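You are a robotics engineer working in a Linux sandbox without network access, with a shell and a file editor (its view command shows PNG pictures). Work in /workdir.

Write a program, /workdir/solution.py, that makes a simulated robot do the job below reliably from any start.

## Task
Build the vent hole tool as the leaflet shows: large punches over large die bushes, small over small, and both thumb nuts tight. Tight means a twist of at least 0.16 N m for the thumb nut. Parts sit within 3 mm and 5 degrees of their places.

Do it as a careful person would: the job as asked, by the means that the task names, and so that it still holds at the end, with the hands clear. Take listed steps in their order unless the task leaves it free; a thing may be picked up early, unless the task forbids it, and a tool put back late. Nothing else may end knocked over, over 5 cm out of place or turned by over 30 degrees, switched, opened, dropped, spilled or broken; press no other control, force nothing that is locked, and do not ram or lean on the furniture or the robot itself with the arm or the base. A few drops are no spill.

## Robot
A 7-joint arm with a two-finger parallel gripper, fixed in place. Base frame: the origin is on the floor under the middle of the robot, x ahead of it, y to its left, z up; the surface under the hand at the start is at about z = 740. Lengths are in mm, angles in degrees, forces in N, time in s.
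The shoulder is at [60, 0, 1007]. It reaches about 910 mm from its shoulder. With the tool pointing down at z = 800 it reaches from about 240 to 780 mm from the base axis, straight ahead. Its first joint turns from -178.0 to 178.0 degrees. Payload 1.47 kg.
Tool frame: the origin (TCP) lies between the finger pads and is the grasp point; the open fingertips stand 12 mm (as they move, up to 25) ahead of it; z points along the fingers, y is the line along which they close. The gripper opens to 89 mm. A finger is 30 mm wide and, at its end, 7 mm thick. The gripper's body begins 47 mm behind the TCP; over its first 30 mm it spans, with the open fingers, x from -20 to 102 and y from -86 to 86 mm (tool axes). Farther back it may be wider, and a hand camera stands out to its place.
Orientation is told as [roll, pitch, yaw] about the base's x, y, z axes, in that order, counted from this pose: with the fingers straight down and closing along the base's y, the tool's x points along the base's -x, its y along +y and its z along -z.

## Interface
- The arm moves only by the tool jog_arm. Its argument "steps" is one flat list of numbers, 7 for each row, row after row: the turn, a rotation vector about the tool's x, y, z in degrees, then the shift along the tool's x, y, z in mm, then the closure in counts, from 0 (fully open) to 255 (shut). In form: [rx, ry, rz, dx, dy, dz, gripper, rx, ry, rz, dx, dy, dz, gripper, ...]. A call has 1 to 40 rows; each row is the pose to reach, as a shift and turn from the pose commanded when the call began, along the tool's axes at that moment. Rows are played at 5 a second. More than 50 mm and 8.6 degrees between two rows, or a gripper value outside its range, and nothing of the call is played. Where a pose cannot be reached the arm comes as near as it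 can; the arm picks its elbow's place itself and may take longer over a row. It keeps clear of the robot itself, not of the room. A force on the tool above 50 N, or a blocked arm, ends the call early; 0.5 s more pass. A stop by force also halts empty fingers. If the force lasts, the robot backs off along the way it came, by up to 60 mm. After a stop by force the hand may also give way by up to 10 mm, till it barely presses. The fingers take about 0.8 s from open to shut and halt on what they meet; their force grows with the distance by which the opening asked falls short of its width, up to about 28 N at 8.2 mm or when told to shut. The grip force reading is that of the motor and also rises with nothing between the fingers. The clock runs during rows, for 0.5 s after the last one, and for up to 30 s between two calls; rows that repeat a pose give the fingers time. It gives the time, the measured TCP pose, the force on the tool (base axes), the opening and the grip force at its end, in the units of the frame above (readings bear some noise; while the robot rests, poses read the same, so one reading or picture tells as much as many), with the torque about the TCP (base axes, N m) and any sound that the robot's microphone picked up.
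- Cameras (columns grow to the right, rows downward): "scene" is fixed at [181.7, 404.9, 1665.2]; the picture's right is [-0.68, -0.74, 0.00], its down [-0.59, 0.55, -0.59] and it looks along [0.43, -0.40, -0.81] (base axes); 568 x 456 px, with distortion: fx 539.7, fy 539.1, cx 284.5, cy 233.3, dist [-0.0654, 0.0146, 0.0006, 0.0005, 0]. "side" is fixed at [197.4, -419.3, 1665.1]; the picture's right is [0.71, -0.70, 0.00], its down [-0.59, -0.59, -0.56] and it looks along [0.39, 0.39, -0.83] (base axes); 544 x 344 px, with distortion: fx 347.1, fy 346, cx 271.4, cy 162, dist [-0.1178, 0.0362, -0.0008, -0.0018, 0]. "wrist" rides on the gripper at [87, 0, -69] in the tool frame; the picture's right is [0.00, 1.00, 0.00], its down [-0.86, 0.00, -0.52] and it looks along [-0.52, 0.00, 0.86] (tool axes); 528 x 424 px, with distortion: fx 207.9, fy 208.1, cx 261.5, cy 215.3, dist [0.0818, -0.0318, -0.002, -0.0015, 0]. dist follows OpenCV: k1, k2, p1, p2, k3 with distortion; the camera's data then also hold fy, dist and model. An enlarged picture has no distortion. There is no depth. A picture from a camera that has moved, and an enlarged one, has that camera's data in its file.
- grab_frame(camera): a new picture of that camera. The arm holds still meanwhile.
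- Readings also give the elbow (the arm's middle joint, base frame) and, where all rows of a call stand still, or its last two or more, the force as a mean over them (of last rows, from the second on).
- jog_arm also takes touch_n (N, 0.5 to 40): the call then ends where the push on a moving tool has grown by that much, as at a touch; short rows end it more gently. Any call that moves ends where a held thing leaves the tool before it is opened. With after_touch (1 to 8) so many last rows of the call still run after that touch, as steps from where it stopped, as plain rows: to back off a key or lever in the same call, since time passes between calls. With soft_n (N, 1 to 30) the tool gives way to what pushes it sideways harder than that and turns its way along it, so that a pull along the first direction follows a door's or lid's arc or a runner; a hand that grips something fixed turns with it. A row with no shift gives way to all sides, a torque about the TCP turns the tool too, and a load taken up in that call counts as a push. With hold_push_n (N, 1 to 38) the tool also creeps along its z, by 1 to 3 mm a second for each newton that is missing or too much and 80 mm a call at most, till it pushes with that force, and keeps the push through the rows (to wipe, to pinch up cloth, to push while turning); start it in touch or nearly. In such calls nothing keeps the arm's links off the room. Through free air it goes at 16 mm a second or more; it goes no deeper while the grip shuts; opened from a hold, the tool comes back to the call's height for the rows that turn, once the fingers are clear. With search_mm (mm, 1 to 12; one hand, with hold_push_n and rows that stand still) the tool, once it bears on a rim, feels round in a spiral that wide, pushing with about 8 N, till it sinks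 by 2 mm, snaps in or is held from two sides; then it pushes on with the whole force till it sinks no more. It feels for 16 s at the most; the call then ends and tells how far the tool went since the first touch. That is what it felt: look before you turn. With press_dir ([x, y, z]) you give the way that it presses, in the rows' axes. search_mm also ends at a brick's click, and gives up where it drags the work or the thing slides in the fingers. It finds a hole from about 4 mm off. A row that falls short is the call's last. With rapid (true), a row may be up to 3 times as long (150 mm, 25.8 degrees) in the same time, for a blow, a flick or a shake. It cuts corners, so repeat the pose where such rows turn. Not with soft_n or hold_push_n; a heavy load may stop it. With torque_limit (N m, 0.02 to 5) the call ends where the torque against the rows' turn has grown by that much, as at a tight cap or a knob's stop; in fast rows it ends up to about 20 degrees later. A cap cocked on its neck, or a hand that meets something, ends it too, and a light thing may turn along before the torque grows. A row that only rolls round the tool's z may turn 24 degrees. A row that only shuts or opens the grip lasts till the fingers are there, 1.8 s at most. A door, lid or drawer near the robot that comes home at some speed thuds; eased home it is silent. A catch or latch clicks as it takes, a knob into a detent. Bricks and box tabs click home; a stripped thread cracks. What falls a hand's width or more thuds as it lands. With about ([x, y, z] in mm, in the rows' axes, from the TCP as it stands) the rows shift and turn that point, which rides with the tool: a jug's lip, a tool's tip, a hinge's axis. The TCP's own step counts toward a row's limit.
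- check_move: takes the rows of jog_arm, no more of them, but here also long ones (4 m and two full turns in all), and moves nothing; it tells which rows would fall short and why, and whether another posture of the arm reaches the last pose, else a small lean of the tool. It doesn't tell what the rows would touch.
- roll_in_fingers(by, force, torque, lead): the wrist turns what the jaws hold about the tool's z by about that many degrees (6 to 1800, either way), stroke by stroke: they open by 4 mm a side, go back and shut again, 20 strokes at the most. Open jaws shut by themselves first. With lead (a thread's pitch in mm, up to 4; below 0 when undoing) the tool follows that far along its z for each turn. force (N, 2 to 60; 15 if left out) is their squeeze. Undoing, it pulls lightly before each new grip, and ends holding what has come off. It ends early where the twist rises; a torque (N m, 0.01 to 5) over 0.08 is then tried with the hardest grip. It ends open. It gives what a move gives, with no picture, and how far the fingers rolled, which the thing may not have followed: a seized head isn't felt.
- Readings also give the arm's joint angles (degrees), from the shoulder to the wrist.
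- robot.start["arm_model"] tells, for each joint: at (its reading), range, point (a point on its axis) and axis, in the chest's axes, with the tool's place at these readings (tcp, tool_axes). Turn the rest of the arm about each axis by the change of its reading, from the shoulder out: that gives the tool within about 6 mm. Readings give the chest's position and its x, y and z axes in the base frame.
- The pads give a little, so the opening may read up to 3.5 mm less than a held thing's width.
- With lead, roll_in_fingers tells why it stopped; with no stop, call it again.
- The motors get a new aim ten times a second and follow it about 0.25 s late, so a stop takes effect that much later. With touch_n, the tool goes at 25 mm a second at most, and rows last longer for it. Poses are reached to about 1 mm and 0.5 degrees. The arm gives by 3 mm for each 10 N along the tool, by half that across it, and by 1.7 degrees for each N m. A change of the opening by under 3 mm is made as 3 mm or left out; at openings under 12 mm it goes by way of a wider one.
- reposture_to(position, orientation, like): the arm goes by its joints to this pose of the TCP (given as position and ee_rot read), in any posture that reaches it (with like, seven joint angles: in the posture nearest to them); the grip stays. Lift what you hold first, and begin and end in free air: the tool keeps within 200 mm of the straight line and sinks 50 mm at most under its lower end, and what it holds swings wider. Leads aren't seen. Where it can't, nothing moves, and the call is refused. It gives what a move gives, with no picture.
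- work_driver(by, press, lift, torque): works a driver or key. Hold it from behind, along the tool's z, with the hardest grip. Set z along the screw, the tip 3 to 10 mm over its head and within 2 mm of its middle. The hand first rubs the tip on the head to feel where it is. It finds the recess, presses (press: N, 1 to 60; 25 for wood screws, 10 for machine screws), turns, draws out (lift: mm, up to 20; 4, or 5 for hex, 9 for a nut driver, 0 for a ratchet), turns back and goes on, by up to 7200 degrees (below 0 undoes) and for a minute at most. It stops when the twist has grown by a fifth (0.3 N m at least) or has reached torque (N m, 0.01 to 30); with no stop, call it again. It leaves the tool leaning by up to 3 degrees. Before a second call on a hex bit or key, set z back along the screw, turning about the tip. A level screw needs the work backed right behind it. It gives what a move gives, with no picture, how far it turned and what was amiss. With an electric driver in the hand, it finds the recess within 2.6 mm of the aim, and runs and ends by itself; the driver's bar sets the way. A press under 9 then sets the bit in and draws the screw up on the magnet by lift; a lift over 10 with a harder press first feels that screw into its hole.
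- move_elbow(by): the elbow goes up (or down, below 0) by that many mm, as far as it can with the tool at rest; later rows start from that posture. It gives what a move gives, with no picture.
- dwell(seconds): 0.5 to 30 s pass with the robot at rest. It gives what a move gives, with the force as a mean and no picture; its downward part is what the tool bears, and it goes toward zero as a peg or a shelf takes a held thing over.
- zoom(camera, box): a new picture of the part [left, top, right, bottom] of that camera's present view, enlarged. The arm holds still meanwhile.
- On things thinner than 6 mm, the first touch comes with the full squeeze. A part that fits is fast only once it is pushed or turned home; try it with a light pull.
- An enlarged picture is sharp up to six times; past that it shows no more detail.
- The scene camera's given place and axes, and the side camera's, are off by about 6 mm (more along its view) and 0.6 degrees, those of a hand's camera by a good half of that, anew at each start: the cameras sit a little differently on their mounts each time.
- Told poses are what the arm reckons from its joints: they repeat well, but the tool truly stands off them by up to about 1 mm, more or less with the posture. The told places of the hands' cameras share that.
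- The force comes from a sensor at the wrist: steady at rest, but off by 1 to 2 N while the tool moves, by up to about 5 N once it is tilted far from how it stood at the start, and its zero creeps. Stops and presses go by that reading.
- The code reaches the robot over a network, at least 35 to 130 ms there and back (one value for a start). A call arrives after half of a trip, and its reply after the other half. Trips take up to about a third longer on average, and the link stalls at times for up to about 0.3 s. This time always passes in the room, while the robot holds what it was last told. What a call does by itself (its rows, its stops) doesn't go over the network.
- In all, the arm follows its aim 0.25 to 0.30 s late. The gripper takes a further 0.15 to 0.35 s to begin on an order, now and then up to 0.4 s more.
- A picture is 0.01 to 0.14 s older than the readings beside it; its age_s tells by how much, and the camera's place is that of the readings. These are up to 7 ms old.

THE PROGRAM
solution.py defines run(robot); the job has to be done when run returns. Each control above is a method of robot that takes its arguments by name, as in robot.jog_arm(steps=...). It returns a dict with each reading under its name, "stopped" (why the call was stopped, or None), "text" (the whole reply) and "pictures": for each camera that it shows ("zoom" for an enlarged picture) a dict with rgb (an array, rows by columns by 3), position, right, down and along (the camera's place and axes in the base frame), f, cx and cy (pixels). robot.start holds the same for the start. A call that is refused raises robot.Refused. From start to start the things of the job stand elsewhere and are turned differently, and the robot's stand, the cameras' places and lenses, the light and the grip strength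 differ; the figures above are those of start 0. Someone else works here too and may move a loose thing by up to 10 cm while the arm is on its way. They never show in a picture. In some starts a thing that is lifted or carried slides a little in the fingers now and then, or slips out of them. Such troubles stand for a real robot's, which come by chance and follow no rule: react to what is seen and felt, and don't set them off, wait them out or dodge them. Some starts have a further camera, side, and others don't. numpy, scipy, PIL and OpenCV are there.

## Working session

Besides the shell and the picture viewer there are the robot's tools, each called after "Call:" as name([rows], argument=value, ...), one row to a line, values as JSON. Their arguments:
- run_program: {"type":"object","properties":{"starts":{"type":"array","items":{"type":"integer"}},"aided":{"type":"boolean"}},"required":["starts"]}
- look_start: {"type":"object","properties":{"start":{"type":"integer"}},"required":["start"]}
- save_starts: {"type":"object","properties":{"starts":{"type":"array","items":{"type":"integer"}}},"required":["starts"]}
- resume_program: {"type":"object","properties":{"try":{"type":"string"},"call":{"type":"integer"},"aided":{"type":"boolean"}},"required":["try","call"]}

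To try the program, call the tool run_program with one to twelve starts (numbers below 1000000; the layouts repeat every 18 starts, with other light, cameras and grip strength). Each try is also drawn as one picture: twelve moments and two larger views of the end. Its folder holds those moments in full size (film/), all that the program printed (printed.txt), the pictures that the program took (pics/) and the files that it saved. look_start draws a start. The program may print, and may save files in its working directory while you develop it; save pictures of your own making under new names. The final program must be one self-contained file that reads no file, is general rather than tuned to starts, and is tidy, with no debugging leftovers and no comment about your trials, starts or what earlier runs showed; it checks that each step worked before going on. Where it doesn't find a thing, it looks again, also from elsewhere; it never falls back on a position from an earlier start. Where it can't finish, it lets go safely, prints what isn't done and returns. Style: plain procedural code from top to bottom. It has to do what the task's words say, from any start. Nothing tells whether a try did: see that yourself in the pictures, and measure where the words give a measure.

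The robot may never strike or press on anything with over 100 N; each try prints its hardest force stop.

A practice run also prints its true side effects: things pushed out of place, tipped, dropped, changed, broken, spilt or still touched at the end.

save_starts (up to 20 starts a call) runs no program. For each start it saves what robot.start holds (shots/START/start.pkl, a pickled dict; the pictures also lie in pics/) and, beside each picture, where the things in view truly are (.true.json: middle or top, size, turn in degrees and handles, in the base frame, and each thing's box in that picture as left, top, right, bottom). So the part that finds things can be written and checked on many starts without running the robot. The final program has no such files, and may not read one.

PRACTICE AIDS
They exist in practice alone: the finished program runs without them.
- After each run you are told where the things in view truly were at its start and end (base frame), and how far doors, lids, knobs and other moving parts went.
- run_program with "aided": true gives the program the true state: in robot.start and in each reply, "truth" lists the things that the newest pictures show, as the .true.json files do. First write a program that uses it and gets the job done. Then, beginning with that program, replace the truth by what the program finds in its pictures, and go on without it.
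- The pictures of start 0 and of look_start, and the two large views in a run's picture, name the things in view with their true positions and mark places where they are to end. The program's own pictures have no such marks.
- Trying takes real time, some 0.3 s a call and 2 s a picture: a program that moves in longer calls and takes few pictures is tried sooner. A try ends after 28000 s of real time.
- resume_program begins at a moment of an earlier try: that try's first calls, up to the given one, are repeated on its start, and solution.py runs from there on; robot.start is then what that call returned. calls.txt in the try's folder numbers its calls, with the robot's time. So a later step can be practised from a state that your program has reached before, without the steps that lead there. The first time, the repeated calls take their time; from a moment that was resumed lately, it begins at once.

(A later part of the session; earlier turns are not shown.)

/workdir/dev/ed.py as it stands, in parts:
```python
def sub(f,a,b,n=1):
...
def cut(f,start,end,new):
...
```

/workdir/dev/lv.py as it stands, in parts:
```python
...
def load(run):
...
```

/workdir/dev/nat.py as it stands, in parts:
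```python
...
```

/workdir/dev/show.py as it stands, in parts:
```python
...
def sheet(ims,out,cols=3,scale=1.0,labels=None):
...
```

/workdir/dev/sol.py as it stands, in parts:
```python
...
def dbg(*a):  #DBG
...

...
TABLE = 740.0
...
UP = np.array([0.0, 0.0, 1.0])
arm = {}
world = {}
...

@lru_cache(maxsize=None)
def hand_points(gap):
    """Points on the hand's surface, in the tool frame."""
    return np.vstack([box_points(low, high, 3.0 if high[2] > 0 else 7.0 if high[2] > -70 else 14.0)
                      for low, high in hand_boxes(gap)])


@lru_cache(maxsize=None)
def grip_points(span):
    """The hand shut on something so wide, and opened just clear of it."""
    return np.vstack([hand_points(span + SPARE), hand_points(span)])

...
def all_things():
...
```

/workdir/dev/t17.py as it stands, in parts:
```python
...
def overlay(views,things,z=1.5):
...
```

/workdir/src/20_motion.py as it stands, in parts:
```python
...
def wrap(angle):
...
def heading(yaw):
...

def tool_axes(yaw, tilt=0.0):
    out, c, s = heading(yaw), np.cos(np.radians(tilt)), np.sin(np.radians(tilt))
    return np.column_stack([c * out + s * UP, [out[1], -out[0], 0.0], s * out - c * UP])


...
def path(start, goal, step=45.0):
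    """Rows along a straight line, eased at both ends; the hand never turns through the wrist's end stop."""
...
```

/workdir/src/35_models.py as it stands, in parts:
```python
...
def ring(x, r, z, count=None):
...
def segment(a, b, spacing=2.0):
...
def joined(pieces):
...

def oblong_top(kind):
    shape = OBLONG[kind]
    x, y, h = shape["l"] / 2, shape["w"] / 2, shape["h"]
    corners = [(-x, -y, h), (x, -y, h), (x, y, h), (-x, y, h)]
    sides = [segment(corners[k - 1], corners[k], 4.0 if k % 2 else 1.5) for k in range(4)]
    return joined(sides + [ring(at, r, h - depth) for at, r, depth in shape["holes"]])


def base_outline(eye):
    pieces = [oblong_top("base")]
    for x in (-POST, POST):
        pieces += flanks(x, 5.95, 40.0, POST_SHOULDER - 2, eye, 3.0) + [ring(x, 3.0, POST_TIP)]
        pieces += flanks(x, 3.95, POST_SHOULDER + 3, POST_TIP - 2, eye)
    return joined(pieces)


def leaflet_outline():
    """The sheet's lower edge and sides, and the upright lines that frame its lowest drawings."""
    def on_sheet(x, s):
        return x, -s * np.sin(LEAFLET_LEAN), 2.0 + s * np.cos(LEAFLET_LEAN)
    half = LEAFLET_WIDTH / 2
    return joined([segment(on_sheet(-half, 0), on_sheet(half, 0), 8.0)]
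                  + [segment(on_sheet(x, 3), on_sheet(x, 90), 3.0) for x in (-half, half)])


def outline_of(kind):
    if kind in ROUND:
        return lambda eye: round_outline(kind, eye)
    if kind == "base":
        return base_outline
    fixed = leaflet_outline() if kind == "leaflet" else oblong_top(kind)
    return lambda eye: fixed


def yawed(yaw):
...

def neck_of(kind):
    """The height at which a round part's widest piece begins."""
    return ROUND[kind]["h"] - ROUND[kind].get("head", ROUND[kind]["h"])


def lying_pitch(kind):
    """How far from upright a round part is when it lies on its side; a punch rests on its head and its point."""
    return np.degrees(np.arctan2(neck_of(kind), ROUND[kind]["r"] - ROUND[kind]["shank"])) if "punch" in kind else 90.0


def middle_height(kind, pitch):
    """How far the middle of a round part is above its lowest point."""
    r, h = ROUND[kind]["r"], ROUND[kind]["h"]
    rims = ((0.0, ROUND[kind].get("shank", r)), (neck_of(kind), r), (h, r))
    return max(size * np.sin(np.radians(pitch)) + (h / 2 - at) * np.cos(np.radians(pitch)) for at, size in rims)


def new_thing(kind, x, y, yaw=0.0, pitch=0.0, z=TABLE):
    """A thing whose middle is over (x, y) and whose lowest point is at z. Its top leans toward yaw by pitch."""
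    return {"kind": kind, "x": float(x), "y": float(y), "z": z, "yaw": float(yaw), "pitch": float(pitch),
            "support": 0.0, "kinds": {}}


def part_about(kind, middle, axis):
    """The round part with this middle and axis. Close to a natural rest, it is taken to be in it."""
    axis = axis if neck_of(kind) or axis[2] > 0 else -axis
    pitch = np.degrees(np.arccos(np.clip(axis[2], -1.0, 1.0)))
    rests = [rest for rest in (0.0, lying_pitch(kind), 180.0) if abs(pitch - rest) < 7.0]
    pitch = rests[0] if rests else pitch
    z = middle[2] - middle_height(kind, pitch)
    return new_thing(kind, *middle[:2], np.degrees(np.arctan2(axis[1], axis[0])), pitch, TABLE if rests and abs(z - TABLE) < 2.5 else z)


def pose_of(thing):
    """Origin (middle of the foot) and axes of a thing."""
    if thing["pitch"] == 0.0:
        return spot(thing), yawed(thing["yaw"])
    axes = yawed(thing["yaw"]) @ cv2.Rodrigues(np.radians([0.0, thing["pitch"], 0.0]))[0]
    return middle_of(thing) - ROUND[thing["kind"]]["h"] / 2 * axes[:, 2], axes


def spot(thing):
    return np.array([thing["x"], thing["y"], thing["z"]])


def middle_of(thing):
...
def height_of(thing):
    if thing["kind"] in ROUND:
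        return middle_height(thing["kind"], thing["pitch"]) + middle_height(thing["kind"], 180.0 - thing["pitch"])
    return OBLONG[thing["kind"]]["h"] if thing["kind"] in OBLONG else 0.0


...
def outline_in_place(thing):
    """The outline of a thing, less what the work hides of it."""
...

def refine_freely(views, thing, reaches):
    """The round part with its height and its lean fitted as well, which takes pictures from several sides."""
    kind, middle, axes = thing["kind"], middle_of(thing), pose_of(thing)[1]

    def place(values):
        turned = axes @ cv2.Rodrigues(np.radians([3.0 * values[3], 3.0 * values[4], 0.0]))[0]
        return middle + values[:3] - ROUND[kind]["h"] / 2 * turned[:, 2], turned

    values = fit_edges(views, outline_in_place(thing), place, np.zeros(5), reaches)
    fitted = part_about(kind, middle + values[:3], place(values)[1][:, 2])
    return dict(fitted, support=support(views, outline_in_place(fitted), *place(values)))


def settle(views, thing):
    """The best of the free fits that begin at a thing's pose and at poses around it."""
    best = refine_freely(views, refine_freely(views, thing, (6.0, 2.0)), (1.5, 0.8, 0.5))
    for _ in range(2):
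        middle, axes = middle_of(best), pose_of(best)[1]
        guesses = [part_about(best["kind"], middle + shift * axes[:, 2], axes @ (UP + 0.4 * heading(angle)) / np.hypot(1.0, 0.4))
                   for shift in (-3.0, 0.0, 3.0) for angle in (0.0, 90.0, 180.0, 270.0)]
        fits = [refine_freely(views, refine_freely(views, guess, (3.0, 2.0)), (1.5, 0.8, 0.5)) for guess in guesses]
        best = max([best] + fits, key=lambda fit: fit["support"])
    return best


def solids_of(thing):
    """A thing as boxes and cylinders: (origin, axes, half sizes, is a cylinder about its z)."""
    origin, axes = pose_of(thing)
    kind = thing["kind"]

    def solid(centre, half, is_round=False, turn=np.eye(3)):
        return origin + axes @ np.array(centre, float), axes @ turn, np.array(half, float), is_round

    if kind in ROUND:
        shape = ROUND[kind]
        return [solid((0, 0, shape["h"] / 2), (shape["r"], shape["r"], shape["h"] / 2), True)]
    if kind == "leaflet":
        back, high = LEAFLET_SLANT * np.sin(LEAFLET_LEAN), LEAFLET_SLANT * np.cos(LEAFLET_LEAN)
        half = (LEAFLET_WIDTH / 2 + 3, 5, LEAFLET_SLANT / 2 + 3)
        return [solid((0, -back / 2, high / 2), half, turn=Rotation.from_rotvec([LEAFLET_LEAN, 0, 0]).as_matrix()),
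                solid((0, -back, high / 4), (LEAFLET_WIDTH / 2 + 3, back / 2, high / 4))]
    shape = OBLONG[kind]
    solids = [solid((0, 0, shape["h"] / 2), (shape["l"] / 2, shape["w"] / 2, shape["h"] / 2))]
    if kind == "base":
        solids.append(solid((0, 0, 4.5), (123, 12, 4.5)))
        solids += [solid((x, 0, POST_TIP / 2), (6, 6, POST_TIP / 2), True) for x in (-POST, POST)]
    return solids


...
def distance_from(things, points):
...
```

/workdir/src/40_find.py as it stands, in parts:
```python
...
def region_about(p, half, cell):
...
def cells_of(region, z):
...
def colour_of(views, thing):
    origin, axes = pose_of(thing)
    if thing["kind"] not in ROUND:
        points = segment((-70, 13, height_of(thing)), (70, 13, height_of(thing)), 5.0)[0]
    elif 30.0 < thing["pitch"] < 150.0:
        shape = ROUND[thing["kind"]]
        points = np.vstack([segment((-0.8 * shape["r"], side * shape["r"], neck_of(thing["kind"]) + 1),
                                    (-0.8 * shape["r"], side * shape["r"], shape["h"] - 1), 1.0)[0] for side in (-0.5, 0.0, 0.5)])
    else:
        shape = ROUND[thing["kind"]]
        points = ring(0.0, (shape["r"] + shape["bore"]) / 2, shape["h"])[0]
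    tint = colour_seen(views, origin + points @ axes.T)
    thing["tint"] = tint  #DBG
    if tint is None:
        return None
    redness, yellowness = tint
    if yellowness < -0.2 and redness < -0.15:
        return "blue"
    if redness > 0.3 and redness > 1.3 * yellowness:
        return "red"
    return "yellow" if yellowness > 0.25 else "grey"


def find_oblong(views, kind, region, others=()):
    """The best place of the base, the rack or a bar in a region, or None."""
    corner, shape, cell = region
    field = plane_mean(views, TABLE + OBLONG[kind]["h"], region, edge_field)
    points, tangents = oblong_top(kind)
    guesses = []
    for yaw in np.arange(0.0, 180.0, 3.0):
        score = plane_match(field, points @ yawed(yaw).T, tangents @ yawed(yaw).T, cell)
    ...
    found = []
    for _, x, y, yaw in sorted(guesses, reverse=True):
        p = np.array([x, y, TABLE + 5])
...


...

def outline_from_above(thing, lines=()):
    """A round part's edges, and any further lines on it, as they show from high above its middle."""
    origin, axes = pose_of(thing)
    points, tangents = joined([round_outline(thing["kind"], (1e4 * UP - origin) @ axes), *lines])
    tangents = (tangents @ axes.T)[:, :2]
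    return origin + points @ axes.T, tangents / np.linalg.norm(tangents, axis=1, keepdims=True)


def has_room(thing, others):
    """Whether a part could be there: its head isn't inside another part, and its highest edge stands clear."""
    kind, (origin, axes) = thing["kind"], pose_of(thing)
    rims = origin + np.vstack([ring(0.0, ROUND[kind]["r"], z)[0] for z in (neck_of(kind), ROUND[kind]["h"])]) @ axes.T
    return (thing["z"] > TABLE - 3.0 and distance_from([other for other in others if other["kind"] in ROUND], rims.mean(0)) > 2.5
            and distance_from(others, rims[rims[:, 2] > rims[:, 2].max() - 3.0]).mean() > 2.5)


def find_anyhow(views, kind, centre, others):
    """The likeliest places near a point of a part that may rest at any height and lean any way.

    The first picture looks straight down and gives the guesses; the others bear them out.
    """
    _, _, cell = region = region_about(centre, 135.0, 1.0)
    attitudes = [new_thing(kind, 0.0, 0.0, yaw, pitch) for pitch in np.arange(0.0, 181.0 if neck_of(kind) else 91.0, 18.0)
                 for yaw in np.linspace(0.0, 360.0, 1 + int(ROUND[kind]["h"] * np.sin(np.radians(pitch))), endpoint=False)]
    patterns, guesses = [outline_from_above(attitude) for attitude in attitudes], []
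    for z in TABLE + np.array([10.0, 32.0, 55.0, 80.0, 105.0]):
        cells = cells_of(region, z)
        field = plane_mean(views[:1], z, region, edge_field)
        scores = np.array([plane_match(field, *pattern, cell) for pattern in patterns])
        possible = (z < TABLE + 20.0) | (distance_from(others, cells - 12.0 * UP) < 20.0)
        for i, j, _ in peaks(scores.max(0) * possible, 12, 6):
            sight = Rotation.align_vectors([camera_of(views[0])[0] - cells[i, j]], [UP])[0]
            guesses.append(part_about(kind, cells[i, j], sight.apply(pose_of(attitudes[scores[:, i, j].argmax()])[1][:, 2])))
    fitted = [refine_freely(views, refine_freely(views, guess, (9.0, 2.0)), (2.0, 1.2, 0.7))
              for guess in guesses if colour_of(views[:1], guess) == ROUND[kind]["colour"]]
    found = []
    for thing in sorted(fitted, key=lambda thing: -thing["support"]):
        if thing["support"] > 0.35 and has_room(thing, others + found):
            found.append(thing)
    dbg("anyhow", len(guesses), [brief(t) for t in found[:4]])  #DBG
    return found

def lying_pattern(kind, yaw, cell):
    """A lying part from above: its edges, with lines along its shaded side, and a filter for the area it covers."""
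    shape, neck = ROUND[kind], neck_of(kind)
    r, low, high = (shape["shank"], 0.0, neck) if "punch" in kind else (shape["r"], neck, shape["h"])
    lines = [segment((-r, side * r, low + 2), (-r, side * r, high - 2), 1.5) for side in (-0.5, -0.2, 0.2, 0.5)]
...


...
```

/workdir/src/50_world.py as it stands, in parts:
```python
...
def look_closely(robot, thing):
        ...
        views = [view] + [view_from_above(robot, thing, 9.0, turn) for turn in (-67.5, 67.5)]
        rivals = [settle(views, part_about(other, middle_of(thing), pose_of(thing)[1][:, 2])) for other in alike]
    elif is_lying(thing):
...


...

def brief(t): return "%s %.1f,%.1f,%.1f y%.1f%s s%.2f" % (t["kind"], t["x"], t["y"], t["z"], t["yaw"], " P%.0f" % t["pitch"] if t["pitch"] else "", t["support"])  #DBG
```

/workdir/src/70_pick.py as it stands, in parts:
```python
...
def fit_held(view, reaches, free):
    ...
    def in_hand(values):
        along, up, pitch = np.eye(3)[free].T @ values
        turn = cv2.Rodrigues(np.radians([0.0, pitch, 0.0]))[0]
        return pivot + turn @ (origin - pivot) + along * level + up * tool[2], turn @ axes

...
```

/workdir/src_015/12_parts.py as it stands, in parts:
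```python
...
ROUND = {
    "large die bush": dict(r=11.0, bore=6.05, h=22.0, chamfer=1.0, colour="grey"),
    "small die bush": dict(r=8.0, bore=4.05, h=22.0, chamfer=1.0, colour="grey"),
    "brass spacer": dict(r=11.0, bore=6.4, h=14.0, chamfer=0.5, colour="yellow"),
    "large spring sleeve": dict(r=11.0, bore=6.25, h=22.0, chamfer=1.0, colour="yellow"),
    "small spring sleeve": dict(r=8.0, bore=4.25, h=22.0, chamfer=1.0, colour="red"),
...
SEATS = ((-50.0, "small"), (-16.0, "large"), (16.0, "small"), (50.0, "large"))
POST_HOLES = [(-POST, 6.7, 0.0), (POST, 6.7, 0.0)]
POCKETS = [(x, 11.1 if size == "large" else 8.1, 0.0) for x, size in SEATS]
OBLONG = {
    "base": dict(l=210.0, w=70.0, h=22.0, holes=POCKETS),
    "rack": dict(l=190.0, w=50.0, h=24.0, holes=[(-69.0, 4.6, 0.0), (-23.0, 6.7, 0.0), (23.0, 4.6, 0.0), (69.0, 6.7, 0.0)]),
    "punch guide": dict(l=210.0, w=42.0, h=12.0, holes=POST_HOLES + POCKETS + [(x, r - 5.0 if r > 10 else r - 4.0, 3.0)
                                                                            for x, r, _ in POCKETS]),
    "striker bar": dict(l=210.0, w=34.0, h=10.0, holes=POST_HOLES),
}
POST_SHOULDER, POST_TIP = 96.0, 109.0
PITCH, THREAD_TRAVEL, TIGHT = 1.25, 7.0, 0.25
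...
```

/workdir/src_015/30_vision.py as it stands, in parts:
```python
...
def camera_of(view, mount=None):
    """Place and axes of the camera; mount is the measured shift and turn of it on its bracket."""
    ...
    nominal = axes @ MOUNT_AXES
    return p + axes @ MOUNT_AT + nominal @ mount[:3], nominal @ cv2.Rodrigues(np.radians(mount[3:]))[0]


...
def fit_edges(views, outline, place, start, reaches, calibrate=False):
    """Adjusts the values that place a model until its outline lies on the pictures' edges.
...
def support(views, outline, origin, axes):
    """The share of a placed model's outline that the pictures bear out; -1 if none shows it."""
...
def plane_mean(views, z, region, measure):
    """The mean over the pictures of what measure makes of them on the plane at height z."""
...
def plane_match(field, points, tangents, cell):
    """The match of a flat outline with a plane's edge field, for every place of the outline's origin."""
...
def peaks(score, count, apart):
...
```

```bash
cd /workdir; cat src/80_build.py; cat dev/wrap.py dev/inject.py dev/e_bars.py; cat build.py
```

```text
# ---------------------------------------------------------------- building

def job_steps():
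    """The parts in the leaflet's order, each at its place on the base."""
    base = world["base"]
    posts = (-POST, POST)
    parts = ([(size + " die bush", x) for x, size in SEATS] + [("brass spacer", x) for x in posts] + [("punch guide", 0.0)]
             + [(size + " spring sleeve", x) for x, size in SEATS] + [(size + " punch", x) for x, size in SEATS]
             + [("striker bar", 0.0)] + [("buffer ring", x) for x in posts] + [("thumb nut", x) for x in posts])
    return [new_thing(kind, *(spot(base) + x * heading(base["yaw"]))[:2], base["yaw"], z=TABLE + heights_of(kind)[0])
            for kind, x in parts]


def plan_fitting(seat):
    """How to turn the hand for this seat, and how far above it the hand has to stop: (yaw, height), or None."""
    kind, _, axes = arm["held"]
    if kind == "punch guide":
        yaws = [seat["yaw"] + (0.0 if axes[0, 0] > 0 else 180.0)]
    else:
        yaws = seat["yaw"] + np.arange(0.0, 360.0, 7.5 if kind in ROUND else 180.0)
    points, solids = grip_points(width_of(kind)), solids_near(spot(seat))
    for height in np.arange(0.0, 20.0, 2.0) if kind == "brass spacer" else (0.0, 1.5):
        options = []
        for yaw in yaws:
            p, _, tilt = pose_to_stand(spot(seat) + height * UP, yaw)
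            if reachable(p, yaw, tilt) and abs(tilt) < 10.0:
                tool = tool_axes(yaw, tilt)
                room = clearance(points, p, tool, solids, 5.0)
                beside = clearance(points, p + 4.0 * UP, tool, solids, 8.0)
                if room > (2.0 if kind == "brass spacer" else 0.3):
                    sight = np.linspace(p + tool @ MOUNT_AT, p + tool @ [20.0, 0.0, 5.0], 20) + 20.0 * UP
                    hidden = max(14.0 - distance_from([world["base"]], sight).min(), 0.0) if heights_of(kind)[1] < POST_TIP else 0.0
                    options.append((room + beside - hidden - 0.01 * abs(wrap(yaw - bearing(p))), yaw))
        if options:
            return max(options)[1], height
    return None


def work_in(robot, seat, goal):
    """Lowers the held part until its foot is at the goal's height; where it catches, it is tried a little aside."""
    kind = seat["kind"]
    entry = TABLE + heights_of(kind)[1]
    tolerance = 1.0 if "sleeve" in kind else 2.0
    beyond = 0.0 if kind == "brass spacer" else 3.0
    middle, yaw, tilt = aimed_pose()
    asides = [None, None] + [size * heading(yaw + angle) for size, angles in ((1.0, (0, 180, 90, 270)), (1.8, (45, 225, 135, 315)))
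                             for angle in angles]
    for attempt, aside in enumerate(asides):
        if aside is not None:
            inside = held_pose()[0][2] < entry - 3.0
            rise_by(robot, 2.5)
            move(robot, at_height(middle, arm["aim"][0][2]) + aside * (0.6 if inside else 1.0), yaw, tilt)
        left = held_pose()[0][2] - goal
        lower_to(robot, arm["aim"][0][2] - left - beyond, 3.5 if entry == TABLE + POST_TIP and left > 20.0 else 1.5,
                 touch_n=(6.0 if attempt == 0 else 9.0) + 4.0 * (kind in OBLONG))
        dbg("  down", attempt, held_pose()[0] - at_height(spot(seat), goal), arm["reply"]["ft_force"])  #DBG
        if not holding() or held_pose()[0][2] - goal < tolerance:
            return holding()
        if attempt and held_pose()[0][2] > entry + 4.0:
            break
    return False


def line_up(robot, seat):
    """Brings the held part to just over where it enters. Returns the height that its foot can reach, or None."""
    entry = at_height(spot(seat), TABLE + heights_of(seat["kind"])[1])
    for _ in range(3):
        plan = plan_fitting(seat)
        if plan is None: dbg("  no fitting plan", standing_tilt())  #DBG
        if plan is None or travel(robot, *pose_to_stand(entry + 12.0 * UP, plan[0])) or not holding():
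            return None
        if not has_slid(robot) and holding():
            lower_to(robot, arm["aim"][0][2] - 9.0, 3.0, touch_n=5.0)
            dbg("  lined up", held_pose()[0] - entry, "yaw %.0f" % wrap(plan[0] - seat["yaw"]), plan[1], "j3 %.0f" % arm["reply"]["joint angles"][2])  #DBG
            return seat["z"] + plan[1] + THREAD_TRAVEL * (seat["kind"] == "thumb nut")
    return None


def tighten(robot):
    """Runs the nut between the fingers down its thread until the twist, tried twice, is enough."""
    stops = 0
    for _ in range(7):
        reply = take_reply(robot.roll_in_fingers(by=1800, force=15, torque=TIGHT, lead=PITCH))
        dbg("  roll", reply.get("fingers rolled"), reply.get("strokes"), reply["stopped"], reply["position"], reply["ft_force"], reply["text"][-60:].replace("\n", " | "))  #DBG
        stops = stops + 1 if "torque asked for" in (reply["stopped"] or "") else 0
        if stops == 2:
            return True
    return False


def leave_on(robot, seat):
    """Tightens the held part if it is a nut, lets go and checks that it is on its seat."""
    tight = seat["kind"] != "thumb nut" or tighten(robot)
    let_go(robot, max(TABLE + heights_of(seat["kind"])[1] + 12.0 - seat["z"], 25.0))
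    if is_seated(robot, seat) and tight:
        world["built"].append(seat)
    else:
        note_fall()


def bring_to(robot, seat):
    """Brings the held part onto its seat. False if it is lost or doesn't go in."""
    for _ in range(2):
        goal = line_up(robot, seat)
        if goal is None:
            return False
        if work_in(robot, seat, goal):
            return True
        rise_by(robot, max(TABLE + heights_of(seat["kind"])[1] + 12.0 - held_pose()[0][2], 25.0), 6.0)
        if not holding():
            return False
    return False


def is_on_post(thing, seat):
    """Whether this is a nut that sits on its thread already and only needs turning."""
    return (thing["kind"] == seat["kind"] == "thumb nut" and not thing["pitch"]
            and np.linalg.norm((spot(thing) - spot(seat))[:2]) < 2.5)


def handle(robot, thing, pose, seat=None):
    """Takes a part to a seat or, without one, to a free place where it can be taken anew."""
    if not take_hold(robot, thing, pose):
        world["known"] = False
    elif seat and is_on_post(thing, seat):
        leave_on(robot, seat)
    else:
        rise_by(robot, max(TABLE + POST_TIP + 12.0 - thing["z"], 20.0) if is_stray(thing) else 30.0, 12.0)
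        if seat and holding() and bring_to(robot, seat):
            leave_on(robot, seat)
        elif holding():
            set_down(robot)
            world["known"] = world["known"] and not seat
        else:
            note_fall()


def make_room(robot, thing):
    """Moves a part that can't be gripped where it is, or else its nearest neighbour."""
    if thing["kind"] in OBLONG and radius(spot(thing)) > 700.0 and drag_closer(robot, thing):
        return
    for other in sorted(world["loose"], key=lambda other: distance_from([thing], spot(other)))[:4]:
        grasp = other is not thing and look_closely(robot, other) and plan_grasp(other)
        if grasp:
            return handle(robot, other, grasp[0])
    world["known"] = False


def candidates(kind):
    """The loose things that may be of a kind, the likeliest first."""
    likely = [thing for thing in world["loose"] if thing["kind"] == kind or thing["kinds"].get(kind, 0.0) > thing["support"] - 0.15]
    return sorted(likely, key=lambda thing: (thing["kind"] != kind, 0.2 * bool(thing["pitch"]) - thing["support"]))


def try_step(robot, seat):
    """One try at a step. Whatever has fallen onto the work is dealt with first."""
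    kind, blocked = seat["kind"], None
    for thing in list(filter(is_stray, world["loose"])) or candidates(kind):
        sure = thing["support"] > 0.55
        if not look_closely(robot, thing):
            world["loose"] = [other for other in world["loose"] if other is not thing]
            if sure:
                break
        elif thing["kind"] == kind or is_stray(thing):
            grasp = plan_grasp(thing)
            if grasp:
                return handle(robot, thing, grasp[0], seat if grasp[1] or is_on_post(thing, seat) else None)
            dbg(" no grasp")  #DBG
            blocked = thing
    if blocked:
        make_room(robot, blocked)
    else:
        world["known"] = False


def build(robot):
    """Works through the seats in the leaflet's order, and returns those that are left empty."""
    tries = [0] * len(world["seats"])
    while len(world["built"]) < len(world["seats"]):
        step = next(k for k, seat in enumerate(world["seats"]) if seat not in world["built"])
        seat = world["seats"][step]
        tries[step] += 1
        if tries[step] > 16:
            break
        dbg("STEP", step, seat["kind"], "try", tries[step], "call", robot.count)  #DBG
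        pickle.dump((arm, world), open("state%04d.pkl" % robot.count, "wb"))  #DBG
        if world["known"] and candidates(seat["kind"]):
            try_step(robot, seat)
        else:
            take_stock(robot, survey(robot))
    return [seat for seat in world["seats"] if seat not in world["built"]]


def run(robot):
    arm.update(lens=robot.start["pictures"]["wrist"], grip=0.0, held=None, lost=False, mount=np.zeros(6))
    world.update(fixed=[], built=[], loose=[], seats=[], falls=[], empty=[], leaflet=None, surveys=0, known=False)
    take_reply(robot.start)
    stand_upright(robot, -40.0)
    if learn_table(robot):
        world["seats"] = job_steps()
        world["on_table"] = [spot(thing)[:2] for thing in all_things() if thing["support"] > 0.55]
        undone = [seat["kind"] for seat in build(robot)]
    else:
        undone = ["everything, as the base was not found"]
    if undone:
        print("Not done:", ", ".join(undone))
    travel(robot, *raised(aimed_pose(), 1000.0))
RESUME = None
class Counted:
    def __init__(self, robot, count=0):
        self.robot, self.count, self.start, self.Refused = robot, count, robot.start, robot.Refused
    def __getattr__(self, name):
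        def call(**k):
            self.count += 1
            return getattr(self.robot, name)(**k)
        return call
_run = run
def run(robot):
    robot = Counted(robot)
    try:
        if RESUME:
            a, w = pickle.load(open(RESUME, "rb")); arm.update(a); world.update(w); take_reply(robot.start)
            if "resumed" in globals(): resumed(robot)
            else: print("undone", build(robot))
        else:
            _run(robot)
    except Exception:
        dbg(traceback.format_exc()); print("EXC", traceback.format_exc()[-300:])
    import resource; print("mem", resource.getrusage(resource.RUSAGE_SELF).ru_maxrss // 1000, "built", len(world["built"]), "surveys", world["surveys"], "t", arm["reply"]["time"])
# drops injected into the natural flow
INJ = dict(left=4, p=0.2, kinds=None, rng=None)
_play = play
def play(robot, poses, **options):
    if INJ["rng"] is None: INJ["rng"] = np.random.default_rng(int(robot.start["pictures"]["wrist"]["rgb"].sum()) % 100000 + 1)
    rng = INJ["rng"]
    import inspect
    callers = [f.function for f in inspect.stack()[1:4]]
    if (arm["held"] and not arm["lost"] and callers[0] == "travel" and "line_up" in callers and INJ["left"] and 4 < len(poses) < 37
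            and (INJ["kinds"] is None or arm["held"][0] in INJ["kinds"]) and rng.random() < INJ["p"]):
        INJ["left"] -= 1
        at_hover = rng.random() < INJ.get("hover", 0.15)
        poses = poses + [poses[-1]] * 3
        cut = len(poses) - 2 if at_hover else int(rng.integers(0, len(poses) - 4))
        p0, axes0 = arm["aim"]; flat = []
        for i, (p, axes) in enumerate(poses[:cut + 3]):
            flat += [*Rotation.from_matrix(axes0.T @ axes).as_rotvec(degrees=True), *(axes0.T @ (p - p0)), arm["grip"] if i < cut else counts(held_span() + 10)]
        take_reply(robot.jog_arm(steps=[float(v) for v in flat]))
        hold_still(robot, 1)
        arm["lost"] = True
        dbg("INJECT", arm["held"][0], "hover" if at_hover else "%d/%d" % (cut, len(poses)), told_pose()[0])
        return "the held thing left the tool"
    return _play(robot, poses, **options)
# drop each bar somewhere on its way and take pictures
def build(robot):
    INJ.update(p=1.0, left=2)
    for kind in ("punch guide", "striker bar")[::1 if INJ_ORDER(robot) else -1]:
        seat = [s for s in world["seats"] if s["kind"] == kind][0]
        left = INJ["left"]
        for k in range(4):
            if INJ["left"] == left and world["known"] and candidates(kind): try_step(robot, seat)
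        if INJ["left"] < left:
            dbg("DROPPED", kind, "call", robot.count)
            views = survey(robot)
            arm["tag"] = "near " + kind
            area = new_thing("base", *world["falls"][-1][:2])
            [view_from_above(robot, area, tilt, turn) for tilt, turn in ((33.0, 0.0), (9.0, -67.5), (9.0, 67.5))]
            pickle.dump((arm, world), open("state%04d.pkl" % robot.count, "wb"))
            thing = find_oblong(views, kind, whole_table(3.0), all_things())
            dbg("FOUND", thing and brief(thing))
            if thing: world["loose"].append(thing)
            elif np.linalg.norm((world["falls"][-1] - spot(world["base"]))[:2]) < 150: break
            world["known"] = True
    return []
def INJ_ORDER(robot): return int(robot.start["pictures"]["wrist"]["rgb"].sum()) % 2
import sys,glob
# usage: build.py [--final] [experiment.py]
final='--final' in sys.argv
extra=[a for a in sys.argv[1:] if not a.startswith('--')]
txt=''.join(open(f).read() for f in sorted(glob.glob('/workdir/src/*.py')))
if final: txt=''.join(l for l in txt.splitlines(True) if '#DBG' not in l)
open('/workdir/dev/sol.py','w').write(txt)
for e in extra: txt+='\n\n'+open(e).read()
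compile(txt,'solution.py','exec')
open('/workdir/solution.py','w').write(txt)
```

```bash
cd /workdir; cp -r src src_017; cat dev/ed.py dev/t15.py dev/t17.py dev/t21.py; sed -n 1,25p dev/lv.py; python3 dev/nat.py | tail -40
```

```text
def sub(f,a,b,n=1):
    f='/workdir/src/'+f; s=open(f).read(); assert a in s,(f,a); open(f,'w').write(s.replace(a,b,n))
def cut(f,start,end,new):
    f='/workdir/src/'+f; s=open(f).read(); i=s.index(start); j=s.index(end,i) if end else len(s); open(f,'w').write(s[:i]+new+s[j:])
# find_anyhow on logged work views
import sol,sys,glob; from sol import *
from lv import load
sol.dbg=lambda *a:print('   ',*a)
def state_before(run,t):
    best=None
    for f in sorted(glob.glob(f'../runs/{run}/state*.pkl')):
        a,w=pickle.load(open(f,'rb'))
        if a['reply']['time']<=t: best=(a,w)
    a,w=best; arm.update(a); world.update(w)
    for th in all_things()+world['seats']:
        if 'pitch' not in th: th['pitch']=lying_pitch(th['kind']) if th['lying'] else 180.0*th['inverted']
if __name__=='__main__':
  for run in sys.argv[1:]:
    L=[l for l in load(run) if l['tag']=='work']
    for k in range(0,min(len(L),int(12)),3):
        V=[L[k+1],L[k],L[k+2]]; state_before(run,V[0]['time'])
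        if run.endswith('t9') and V[0]['time']>700: world['built']=[s for s in world['built'] if not(s['kind']=='large spring sleeve' and s['y']>240)]
        for kind in filter(is_short,ROUND):
            t=time.time(); print(run,V[0]['time'],kind); find_anyhow(V,kind,spot(world['base']),all_things()); print('      %.1fs'%(time.time()-t))
from t15 import *
from lv import bright; from show import sheet
def overlay(views,things,z=1.5):
    ims=[]
    for v in views:
        im=cv2.resize(bright(v['rgb']),None,fx=z,fy=z)
        for x,col in zip(things,((0,255,0),(255,0,0),(0,0,255))):
            o,A=pose_of(x); pts,_=outline_in_place(x)((camera_of(v)[0]-o)@A)
            for u in project(v,o+pts@A.T): cv2.circle(im,tuple(np.int32(np.round((u+0.5)*z-0.5))),1,col,-1)
        ims.append(im)
    return ims
if __name__=='__main__':
    run='016_start29'; L=load(run); state_before(run,388)
    V=[l for l in L if 370<l['time']<389]; print([(l['tag'],l['time']) for l in V])
    th=new_thing('large die bush',576.8,384.3,21.4,90,748.8)
    best=[]
    rng=np.random.default_rng(0)
    for k in range(30):
        g=new_thing('large die bush',574+rng.normal()*2,382+rng.normal()*2,rng.choice([20,200])+rng.normal()*10,rng.uniform(60,90),750+rng.normal()*2)
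        f=refine_freely(V,refine_freely(V,g,(3.0,2.0)),(1.5,0.8,0.5)); best.append(f)
    best.sort(key=lambda t:-t['support']); print('\n'.join(brief(t) for t in best[:8]))
    f=refine_freely(V,refine_freely(V,th,(6.0,2.0)),(1.5,0.8,0.5)); print(brief(f))
    sheet(overlay(V,[best[0],f]),'/workdir/pics/a.png',3,0.7,['']*3)
from lv import *
import glob
ims=[];lab=[]
for run in sorted(glob.glob('../runs/017_*')):
    run=run.split('/')[-1]; L=[l for l in load(run) if l['tag'] and l['tag'].startswith('near ')]
    for l in L[::3]: ims.append(bright(l['rgb'])); lab.append(run[4:]+' %.0f '%l['time']+l['tag'][5:])
sheet(ims,'/workdir/pics/a.png',6,0.55,lab)
import sys,pickle,numpy as np,cv2
from show import sheet
def load(run):
    f=open(f'/workdir/runs/{run}/log.pkl','rb'); L=[]
    while True:
        try: o=pickle.load(f)
        except Exception: break
        L+=o if isinstance(o,list) else [o]
    for l in L:
        if l['rgb'].ndim<3: l['rgb']=cv2.imdecode(l['rgb'],1)
    return L
def bright(im,g=0.7): return (255*(im/255)**g).astype(np.uint8)
def at(L,t): return min(L,key=lambda l:abs(l['time']-t))
if __name__=='__main__':
    # lv.py run:t1,t2 run:t ... [cols] [scale]
    ims=[];lab=[];o=[]
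    for a in sys.argv[1:]:
        if ':' not in a: o.append(float(a)); continue
        r,ts=a.split(':');L=load(r)
        for t in ts.split(','):
            l=at(L,float(t));ims.append(bright(l['rgb']));lab.append('%s %.0f %s'%(r[4:],l['time'],l['tag']))
    sheet(ims,'/workdir/pics/a.png',int(o[0]) if o else 4,o[1] if len(o)>1 else 0.75,lab)
013_start26 23 []
013_start33 4 ['large +3.2s left  [121.54 104.79  17.  ] [-']
013_start6 3 ['small +8.7s left  [-0.77  0.26  0.2 ] [-0.2']
013_start9 27 []
015_start11 23 []
015_start17 14 ['large die bush +1.4s left  [0.15 0.15 0.22] [-0.5, -']
015_start19 10 ['small die bush +1.4s left  [0.15 0.2  0.09] [0.0, 0.']
015_start20 31 ['small die bush +2.6s left  [-135.61  252.28   -0.7 ]', 'small spring sleeve +4.5s left  [-125.78 -194.33   72.1 ]', 'buffer ring +25.2s left  [0.03 0.11 0.55] [0.1, 0.', 'thumb nut +3.4s left  [-27.96 -60.82  15.9 ] [0']
015_start21 10 ['small die bush +5.6s left  [-0.17  0.17 16.7 ] [-0.1']
015_start23 30 ['small die bush +2.2s left  [-0.04 -0.13 -6.11] [0.2,', 'small die bush +3.1s left  [  3.86 -26.11  35.07] [1', 'large spring sleeve +4.5s left  [  3.54 -53.67  72.3 ] [0', 'buffer ring +24.2s left  [ 0.48 -0.34  0.45] [-0.8']
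015_start25 32 []
015_start28 19 []
015_start30 32 ['large spring sleeve +3.9s left  [ -59.5 -350.4   72. ] [0']
015_start31 29 []
015_start6 30 ['small die bush +3.3s left  [-74.69 425.21  84.3 ] [0', 'brass spacer +1.5s left  [-0.14 -0.18  0.52] [-0.1', 'striker bar +1.9s left  [-0.   -0.05 -0.14] [-0.5']
015_start9 20 []
016_start17 19 ['small die bush +4.6s left  [-81.48  50.01  17.  ] [-', 'small die bush +3.1s left  [  2.19 -28.5   35.17] [1', 'small die bush +1.7s left  [0.36 0.01 0.06] [1.7, -0', 'large die bush +3.9s left  [0.91 0.29 3.7 ] [0.1, 0.']
016_start19 27 ['large die bush +4.4s left  [-110.98  299.97   91.4 ]']
016_start21 9 []
016_start24 25 []
016_start26 27 []
016_start27 25 []
016_start28 29 []
016_start29 11 ['large die bush +3.7s left  [-108.83  340.23   92.2 ]']
016_start32 24 []
016_start34 39 ['small spring sleeve +8.4s left  [-0.02 -1.16 23.31] [-0.3', 'striker bar +5.9s left  [-0.16 -0.43 16.8 ] [-0.2']
016_start35 27 ['buffer ring +21.7s left  [-0.53 -0.13  0.05] [-0.7']
016_start9 27 ['buffer ring +22.4s left  [ 0.22 -0.38 -0.35] [-0.5', 'buffer ring +25.9s left  [ 0.08 -0.23  0.31] [-0.7']
017_start0 2 []
017_start1 1 []
017_start10 2 []
017_start12 3 []
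017_start13 2 []
017_start15 3 []
017_start16 3 []
017_start2 2 []
017_start3 2 []
017_start4 2 []
017_start5 2 []
017_start7 3 []
```

```bash
cd /workdir/dev; cat > /tmp/e1.py <<'EOF'
import sys; sys.path.insert(0,'/workdir/dev')
from ed import *
sub('12_parts.py','POST_SHOULDER, POST_TIP =','''BARS = ("punch guide", "striker bar")
SHAPES = {**ROUND, **OBLONG}
POST_SHOULDER, POST_TIP =''')
cut('35_models.py','def oblong_top(kind):','def base_outline','''@lru_cache(maxsize=None)
def oblong_face(kind, top=True):
    """The edges of an oblong thing's top or underside; the guide's counterbores are in its top only."""
    shape = OBLONG[kind]
    x, y, z = shape["l"] / 2, shape["w"] / 2, shape["h"] * top
    corners = [(-x, -y, z), (x, -y, z), (x, y, z), (-x, y, z)]
    sides = [segment(corners[k - 1], corners[k], 4.0 if k % 2 else 1.5) for k in range(4)]
    return joined(sides + [ring(at, r, z - depth * top) for at, r, depth in shape["holes"] if top or (at, r, depth) not in POCKETS])


''')
sub('35_models.py','oblong_top("base")','oblong_face("base")')
sub('35_models.py','''    fixed = leaflet_outline() if kind == "leaflet" else oblong_top(kind)
    return lambda eye: fixed
''','''    return lambda eye: leaflet_outline() if kind == "leaflet" else oblong_face(kind, bool(eye[2] > 0))
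''')
sub('35_models.py','def leaflet_outline():','@lru_cache(maxsize=None)\ndef leaflet_outline():')
sub('40_find.py','oblong_top(kind)','oblong_face(kind)')
cut('35_models.py','def neck_of(kind):','def spot(thing):','''def neck_of(kind):
    """The height at which a part's widest piece begins."""
    return SHAPES[kind]["h"] - SHAPES[kind].get("head", SHAPES[kind]["h"])


def lying_pitch(kind):
    """How far from upright a part is when it lies on its side; a punch rests on its head and its point."""
    if kind.endswith("punch"):
        return np.degrees(np.arctan2(neck_of(kind), ROUND[kind]["r"] - ROUND[kind]["shank"]))
    return 90.0


def middle_height(kind, pitch):
    """How far the middle of a part is above its lowest point."""
    shape = SHAPES[kind]
    r, h = shape["r"] if kind in ROUND else shape["l"] / 2, shape["h"]
    rims = ((0.0, shape.get("shank", r)), (neck_of(kind), r), (h, r))
    return max(size * abs(np.sin(np.radians(pitch))) + (h / 2 - at) * np.cos(np.radians(pitch)) for at, size in rims)


def new_thing(kind, x, y, yaw=0.0, pitch=0.0, z=TABLE, roll=0.0):
    """A thing whose middle is over (x, y) and whose lowest point is at z. Its top leans toward yaw by pitch."""
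    return {"kind": kind, "x": float(x), "y": float(y), "z": z, "yaw": float(yaw), "pitch": float(pitch), "roll": roll,
            "support": 0.0, "kinds": {}}


def part_about(kind, middle, axes):
    """The part with this middle and these axes. Close to a natural rest, it is taken to be in it."""
    if axes[2, 2] < 0 and not neck_of(kind) and kind != "punch guide":
        axes = axes * [1.0, -1.0, -1.0]
    across = axes[:, 1] if kind in BARS else np.cross(UP, axes[:, 2])
    yaw, roll = np.degrees([np.arctan2(-across[0], across[1]), np.arcsin(across[2]) * np.sign(axes[2, 2])])
    pitch = np.degrees(np.arctan2(axes[:, 2] @ heading(yaw), axes[2, 2]))
    rests = [rest for rest in (0.0, lying_pitch(kind), 180.0)
             if np.hypot(wrap(pitch - rest), 0.3 * roll) < (1.5 if kind in BARS else 7.0)]
    pitch, roll = (rests[0], 0.0) if rests else (pitch, roll)
    z = middle[2] - middle_height(kind, pitch)
    return new_thing(kind, *middle[:2], yaw, pitch, TABLE if rests and abs(z - TABLE) < 2.5 else z, roll)


def pose_of(thing):
    """Origin (middle of the foot) and axes of a thing."""
    if thing["pitch"] == 0.0:
        return spot(thing), yawed(thing["yaw"])
    axes = yawed(thing["yaw"]) @ turned_by([0.0, thing["pitch"], 0.0]) @ turned_by([thing["roll"], 0.0, 0.0])
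    return middle_of(thing) - SHAPES[thing["kind"]]["h"] / 2 * axes[:, 2], axes


''')
sub('35_models.py','''    if thing["kind"] in ROUND:
        return middle_height(thing["kind"], thing["pitch"]) + middle_height(thing["kind"], 180.0 - thing["pitch"])
    return OBLONG[thing["kind"]]["h"] if thing["kind"] in OBLONG else 0.0
''','''    return middle_height(thing["kind"], thing["pitch"]) + middle_height(thing["kind"], 180.0 - thing["pitch"])
''')
sub('20_motion.py','def tool_axes(yaw','''def turned_by(degrees):
    return cv2.Rodrigues(np.radians(degrees))[0]


def tool_axes(yaw''')
sub('30_vision.py','cv2.Rodrigues(np.radians(mount[3:]))[0]','turned_by(mount[3:])')
sub('70_pick.py','cv2.Rodrigues(np.radians([0.0, pitch, 0.0]))[0]','turned_by([0.0, pitch, 0.0])')
cut('35_models.py','def refine_freely(','def solids_of','''def refine_freely(views, thing, reaches):
    """The part with its height and its lean fitted as well, which takes pictures from several sides."""
    kind, middle, axes = thing["kind"], middle_of(thing), pose_of(thing)[1]
    gains = np.array([2.0, 0.6, 0.6] if kind in BARS else [3.0, 3.0, 0.0])

    def place(values):
        turned = axes @ turned_by(gains * values[3:])
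        return middle + values[:3] - SHAPES[kind]["h"] / 2 * turned[:, 2], turned

    values = fit_edges(views, outline_in_place(thing), place, np.zeros(6), reaches)
    fitted = part_about(kind, middle + values[:3], place(values)[1])
    return dict(fitted, support=support(views, outline_in_place(fitted), *place(values)))


def settle(views, thing):
    """The best of the free fits that begin at a thing's pose and at poses around it."""
    best = refine_freely(views, refine_freely(views, thing, (6.0, 2.0)), (1.5, 0.8, 0.5))
    leans = [heading(angle) * ([10.0, 2.0, 0.0] if thing["kind"] in BARS else 22.0) for angle in (0.0, 90.0, 180.0, 270.0)]
    for _ in range(2):
        middle, axes = middle_of(best), pose_of(best)[1]
        guesses = [part_about(best["kind"], middle + shift * axes[:, 2], axes @ turned_by(lean))
                   for shift in (-3.0, 0.0, 3.0) for lean in leans]
        fits = [refine_freely(views, refine_freely(views, guess, (3.0, 2.0)), (1.5, 0.8, 0.5)) for guess in guesses]
        best = max([best] + fits, key=lambda fit: fit["support"])
    return best


''')
sub('50_world.py','part_about(other, middle_of(thing), pose_of(thing)[1][:, 2])','part_about(other, middle_of(thing), pose_of(thing)[1])')
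cut('40_find.py','def outline_from_above','def lying_pattern','''def outline_from_above(thing, lines=()):
    """A part's edges, and any further lines on it, as they show from high above its middle."""
    origin, axes = pose_of(thing)
    points, tangents = joined([outline_of(thing["kind"])((1e4 * UP - origin) @ axes), *lines])
    tangents = (tangents @ axes.T)[:, :2]
    return origin + points @ axes.T, tangents / np.linalg.norm(tangents, axis=1, keepdims=True)


def has_room(thing, others):
    """Whether a part could be there: its bulk isn't inside another part, and its highest edge stands clear."""
    kind, (origin, axes) = thing["kind"], pose_of(thing)
    if kind in BARS:
        core = middle_of(thing) + np.outer(np.arange(-70.0, 71.0, 5.0), axes[:, 0])
        return thing["z"] > TABLE - 3.0 and np.mean(distance_from(others, core) < 2.0) < 0.25
    rims = origin + np.vstack([ring(0.0, ROUND[kind]["r"], z)[0] for z in (neck_of(kind), ROUND[kind]["h"])]) @ axes.T
    return (thing["z"] > TABLE - 3.0 and distance_from([other for other in others if other["kind"] in ROUND], rims.mean(0)) > 2.5
            and distance_from(others, rims[rims[:, 2] > rims[:, 2].max() - 3.0]).mean() > 2.5)


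def attitudes_of(kind):
    """The ways, a little apart, in which a fallen part may lean."""
    if kind in BARS:
        pitches = (0.0, -25.0, 25.0) + (180.0, -155.0, 155.0) * (kind == "punch guide")
        return [new_thing(kind, 0.0, 0.0, yaw, pitch) for pitch in pitches for yaw in np.arange(0.0, 360.0, 3.0)]
    return [new_thing(kind, 0.0, 0.0, yaw, pitch) for pitch in np.arange(0.0, 181.0 if neck_of(kind) else 91.0, 18.0)
            for yaw in np.linspace(0.0, 360.0, 1 + int(ROUND[kind]["h"] * np.sin(np.radians(pitch))), endpoint=False)]


def find_anyhow(views, kind, centre, others):
    """The likeliest places near a point of a part that may rest at any height and lean any way.

    The first picture looks straight down and gives the guesses; the others bear them out.
    """
    _, shape, cell = region = region_about(centre, 135.0, 2.0 if kind in BARS else 1.0)
    attitudes, guesses = attitudes_of(kind), []
    patterns = [outline_from_above(attitude) for attitude in attitudes]
    for z in TABLE + (np.arange(10.0, 125.0, 14.0) if kind in BARS else np.array([10.0, 32.0, 55.0, 80.0, 105.0])):
        cells, field = cells_of(region, z), plane_mean(views[:1], z, region, edge_field)
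        best, which = np.zeros(shape), np.zeros(shape, int)
        for k, pattern in enumerate(patterns):
            score = plane_match(field, *pattern, cell)
            which[score > best], best = k, np.maximum(best, score)
        possible = (z < TABLE + 20.0) | (kind in BARS) | (distance_from(others, cells - 12.0 * UP) < 20.0)
        for i, j, _ in peaks(best * possible, 4 if kind in BARS else 12, 6):
            sight = Rotation.align_vectors([camera_of(views[0])[0] - cells[i, j] if kind in ROUND else UP], [UP])[0]
            guesses.append(part_about(kind, cells[i, j], sight.as_matrix() @ pose_of(attitudes[which[i, j]])[1]))
    fitted = [refine_freely(views, refine_freely(views, guess, (9.0, 2.0)), (2.0, 1.2, 0.7))
              for guess in guesses if colour_of(views[:1], guess) == SHAPES[kind]["colour"]]
    found = []
    for thing in sorted(fitted, key=lambda thing: -thing["support"]):
        if thing["support"] > 0.35 and has_room(thing, others + found):
            found.append(thing)
    dbg("anyhow", len(guesses), [brief(t) for t in found[:4]])  #DBG
    world["dbg"] = sorted(fitted, key=lambda thing: -thing["support"])  #DBG
    return found


''')
sub('40_find.py','''points = segment((-70, 13, height_of(thing)), (70, 13, height_of(thing)), 5.0)[0]''','''z = OBLONG[thing["kind"]]["h"] * (axes[2, 2] > 0)
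        points = segment((-70, 13, z), (70, 13, z), 5.0)[0]''')
sub('40_find.py','if "punch" in kind else','if kind.endswith("punch") else')
sub('12_parts.py','''    "punch guide": dict(l=210.0, w=42.0, h=12.0, holes=POST_HOLES + POCKETS + [(x, r - 5.0 if r > 10 else r - 4.0, 3.0)
                                                                            for x, r, _ in POCKETS]),
    "striker bar": dict(l=210.0, w=34.0, h=10.0, holes=POST_HOLES),''','''    "punch guide": dict(l=210.0, w=42.0, h=12.0, holes=POST_HOLES + POCKETS + BORES, colour="grey"),
    "striker bar": dict(l=210.0, w=34.0, h=10.0, holes=POST_HOLES, colour="blue"),''')
sub('12_parts.py','OBLONG = {','BORES = [(x, 6.1 if size == "large" else 4.1, 3.0) for x, size in SEATS]\nOBLONG = {')
sub('50_world.py','''" P%.0f" % t["pitch"] if t["pitch"] else ""''','''" P%.0f" % t["pitch"] + (" R%.0f" % t["roll"] if t["roll"] else "") if t["pitch"] else ""''')
EOF
python3 /tmp/e1.py; cd ..; python3 build.py
cat > dev/t22.py <<'EOF'
from t17 import *
import resource
def state_at(run,t):
    for f in sorted(glob.glob(f'../runs/{run}/state*.pkl')):
        a,w=pickle.load(open(f,'rb'))
        if a['reply']['time']>=t-0.01: break
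    arm.update(a); world.update(w)
    for th in all_things()+world['seats']+[world['leaflet'] or {}]: th.setdefault('roll',0.0)
if __name__=='__main__':
  ims=[];lab=[]
  for run in sys.argv[1:]:
    L=[l for l in load(run) if l['tag'] and l['tag'].startswith('near ')]
    for k in range(0,len(L),3):
        V=L[k:k+3]; kind=V[0]['tag'][5:]; state_at(run,V[2]['time'])
        t=time.time(); print(run,V[0]['time'],kind); f=find_anyhow(V,kind,world['falls'][-1],all_things()); print('      %.1fs'%(time.time()-t),[brief(x)[11:] for x in world['dbg'][:5]])
        ims+=overlay(V,f[:1],1.0); lab+=[run[4:]+kind]*3
  sheet(ims,'/workdir/pics/a.png',6,0.6,lab); print(resource.getrusage(resource.RUSAGE_SELF).ru_maxrss//1000)
EOF
cd dev; python3 t22.py 017_start12 017_start16 017_start3 017_start5
```

```text
017_start12 280.3 punch guide
    anyhow 36 ['punch guide 666.3,53.9,740.0 y-85.8 P180 s0.84']
      28.0s [' 666.3,53.9,740.0 y-85.8 P180 s0.84', ' 668.7,20.1,740.0 y94.2 P180 s0.61', ' 661.6,119.6,740.0 y-86.1 P180 s0.54', ' 663.9,85.6,740.0 y94.0 P180 s0.47', ' 615.5,49.7,742.8 y-81.1 P-156 R7 s0.18']
017_start12 356.7 striker bar
    anyhow 36 ['striker bar 559.8,33.5,848.4 y89.9 s0.57']
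      12.6s [' 559.8,33.5,848.4 y89.9 s0.57', ' 561.2,3.6,827.2 y86.8 P-19 R-6 s0.27', ' 559.9,-14.0,804.8 y-84.4 P-23 R5 s0.25', ' 559.3,31.4,816.8 y88.9 P-21 R5 s0.24', ' 560.3,-26.6,810.0 y-86.3 P-25 R-0 s0.23']
017_start16 189.0 punch guide
    anyhow 36 []
      30.4s [' 610.1,-0.0,750.0 y90.0 s0.47', ' 606.6,33.7,749.3 y-86.4 s0.20', ' 609.1,-32.8,748.3 y-89.1 P2 R-16 s0.20', ' 704.5,-121.8,720.1 y-110.4 P161 R-7 s0.15', ' 727.3,-66.5,710.7 y77.3 P158 R-1 s0.14']
017_start16 267.3 striker bar
    anyhow 36 ['striker bar 617.5,33.9,761.5 y59.2 s0.91']
      14.6s [' 617.5,33.9,761.5 y59.2 s0.91', ' 617.5,33.9,761.5 y59.2 s0.91', ' 617.5,33.9,761.5 y59.2 s0.91', ' 603.6,11.1,760.9 y59.4 s0.40', ' 621.9,41.4,753.3 y59.2 s0.37']
017_start3 97.9 striker bar
    anyhow 36 ['striker bar 538.6,143.8,740.0 y28.3 s0.92']
      13.2s [' 538.6,143.8,740.0 y28.3 s0.92', ' 533.2,142.8,740.6 y26.7 P4 R14 s0.29', ' 522.3,136.0,737.1 y27.3 P3 R10 s0.27', ' 544.7,143.2,747.6 y26.0 P-3 R5 s0.22', ' 552.5,121.8,747.1 y11.6 P-2 R7 s0.17']
017_start3 153.3 punch guide
    anyhow 36 ['punch guide 467.4,-9.0,740.6 y-8.9 P176 R-2 s0.47', 'punch guide 499.4,-14.6,748.3 y171.4 P-173 R2 s0.42']
      30.7s [' 467.4,-9.0,740.6 y-8.9 P176 R-2 s0.47', ' 466.9,-8.9,739.1 y-8.7 P176 R-1 s0.45', ' 434.7,-3.7,745.2 y171.4 P180 s0.43', ' 499.4,-14.6,748.3 y171.4 P-173 R2 s0.42', ' 500.1,-14.2,742.5 y171.0 P-177 R4 s0.39']
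017_start5 98.1 striker bar
    anyhow 36 ['striker bar 690.7,71.7,740.0 y89.5 s0.90']
      13.5s [' 690.7,71.7,740.0 y89.5 s0.90', ' 690.3,44.4,740.0 y89.4 s0.42', ' 693.1,75.9,721.1 y-85.2 P-21 R10 s0.32', ' 688.7,69.7,733.2 y92.4 P-16 R7 s0.32', ' 692.3,65.1,702.3 y-84.2 P-26 R9 s0.23']
017_start5 153.1 punch guide
    anyhow 36 ['punch guide 647.0,-29.5,740.0 y-94.2 P180 s0.85']
      29.5s [' 647.0,-29.5,740.0 y-94.2 P180 s0.85', ' 644.7,-63.6,740.0 y85.8 P180 s0.66', ' 652.1,38.4,740.0 y85.9 P180 s0.44', ' 649.7,4.5,740.0 y-94.1 P180 s0.43', ' 649.3,1.9,740.0 y-94.1 P180 s0.38']
217
```

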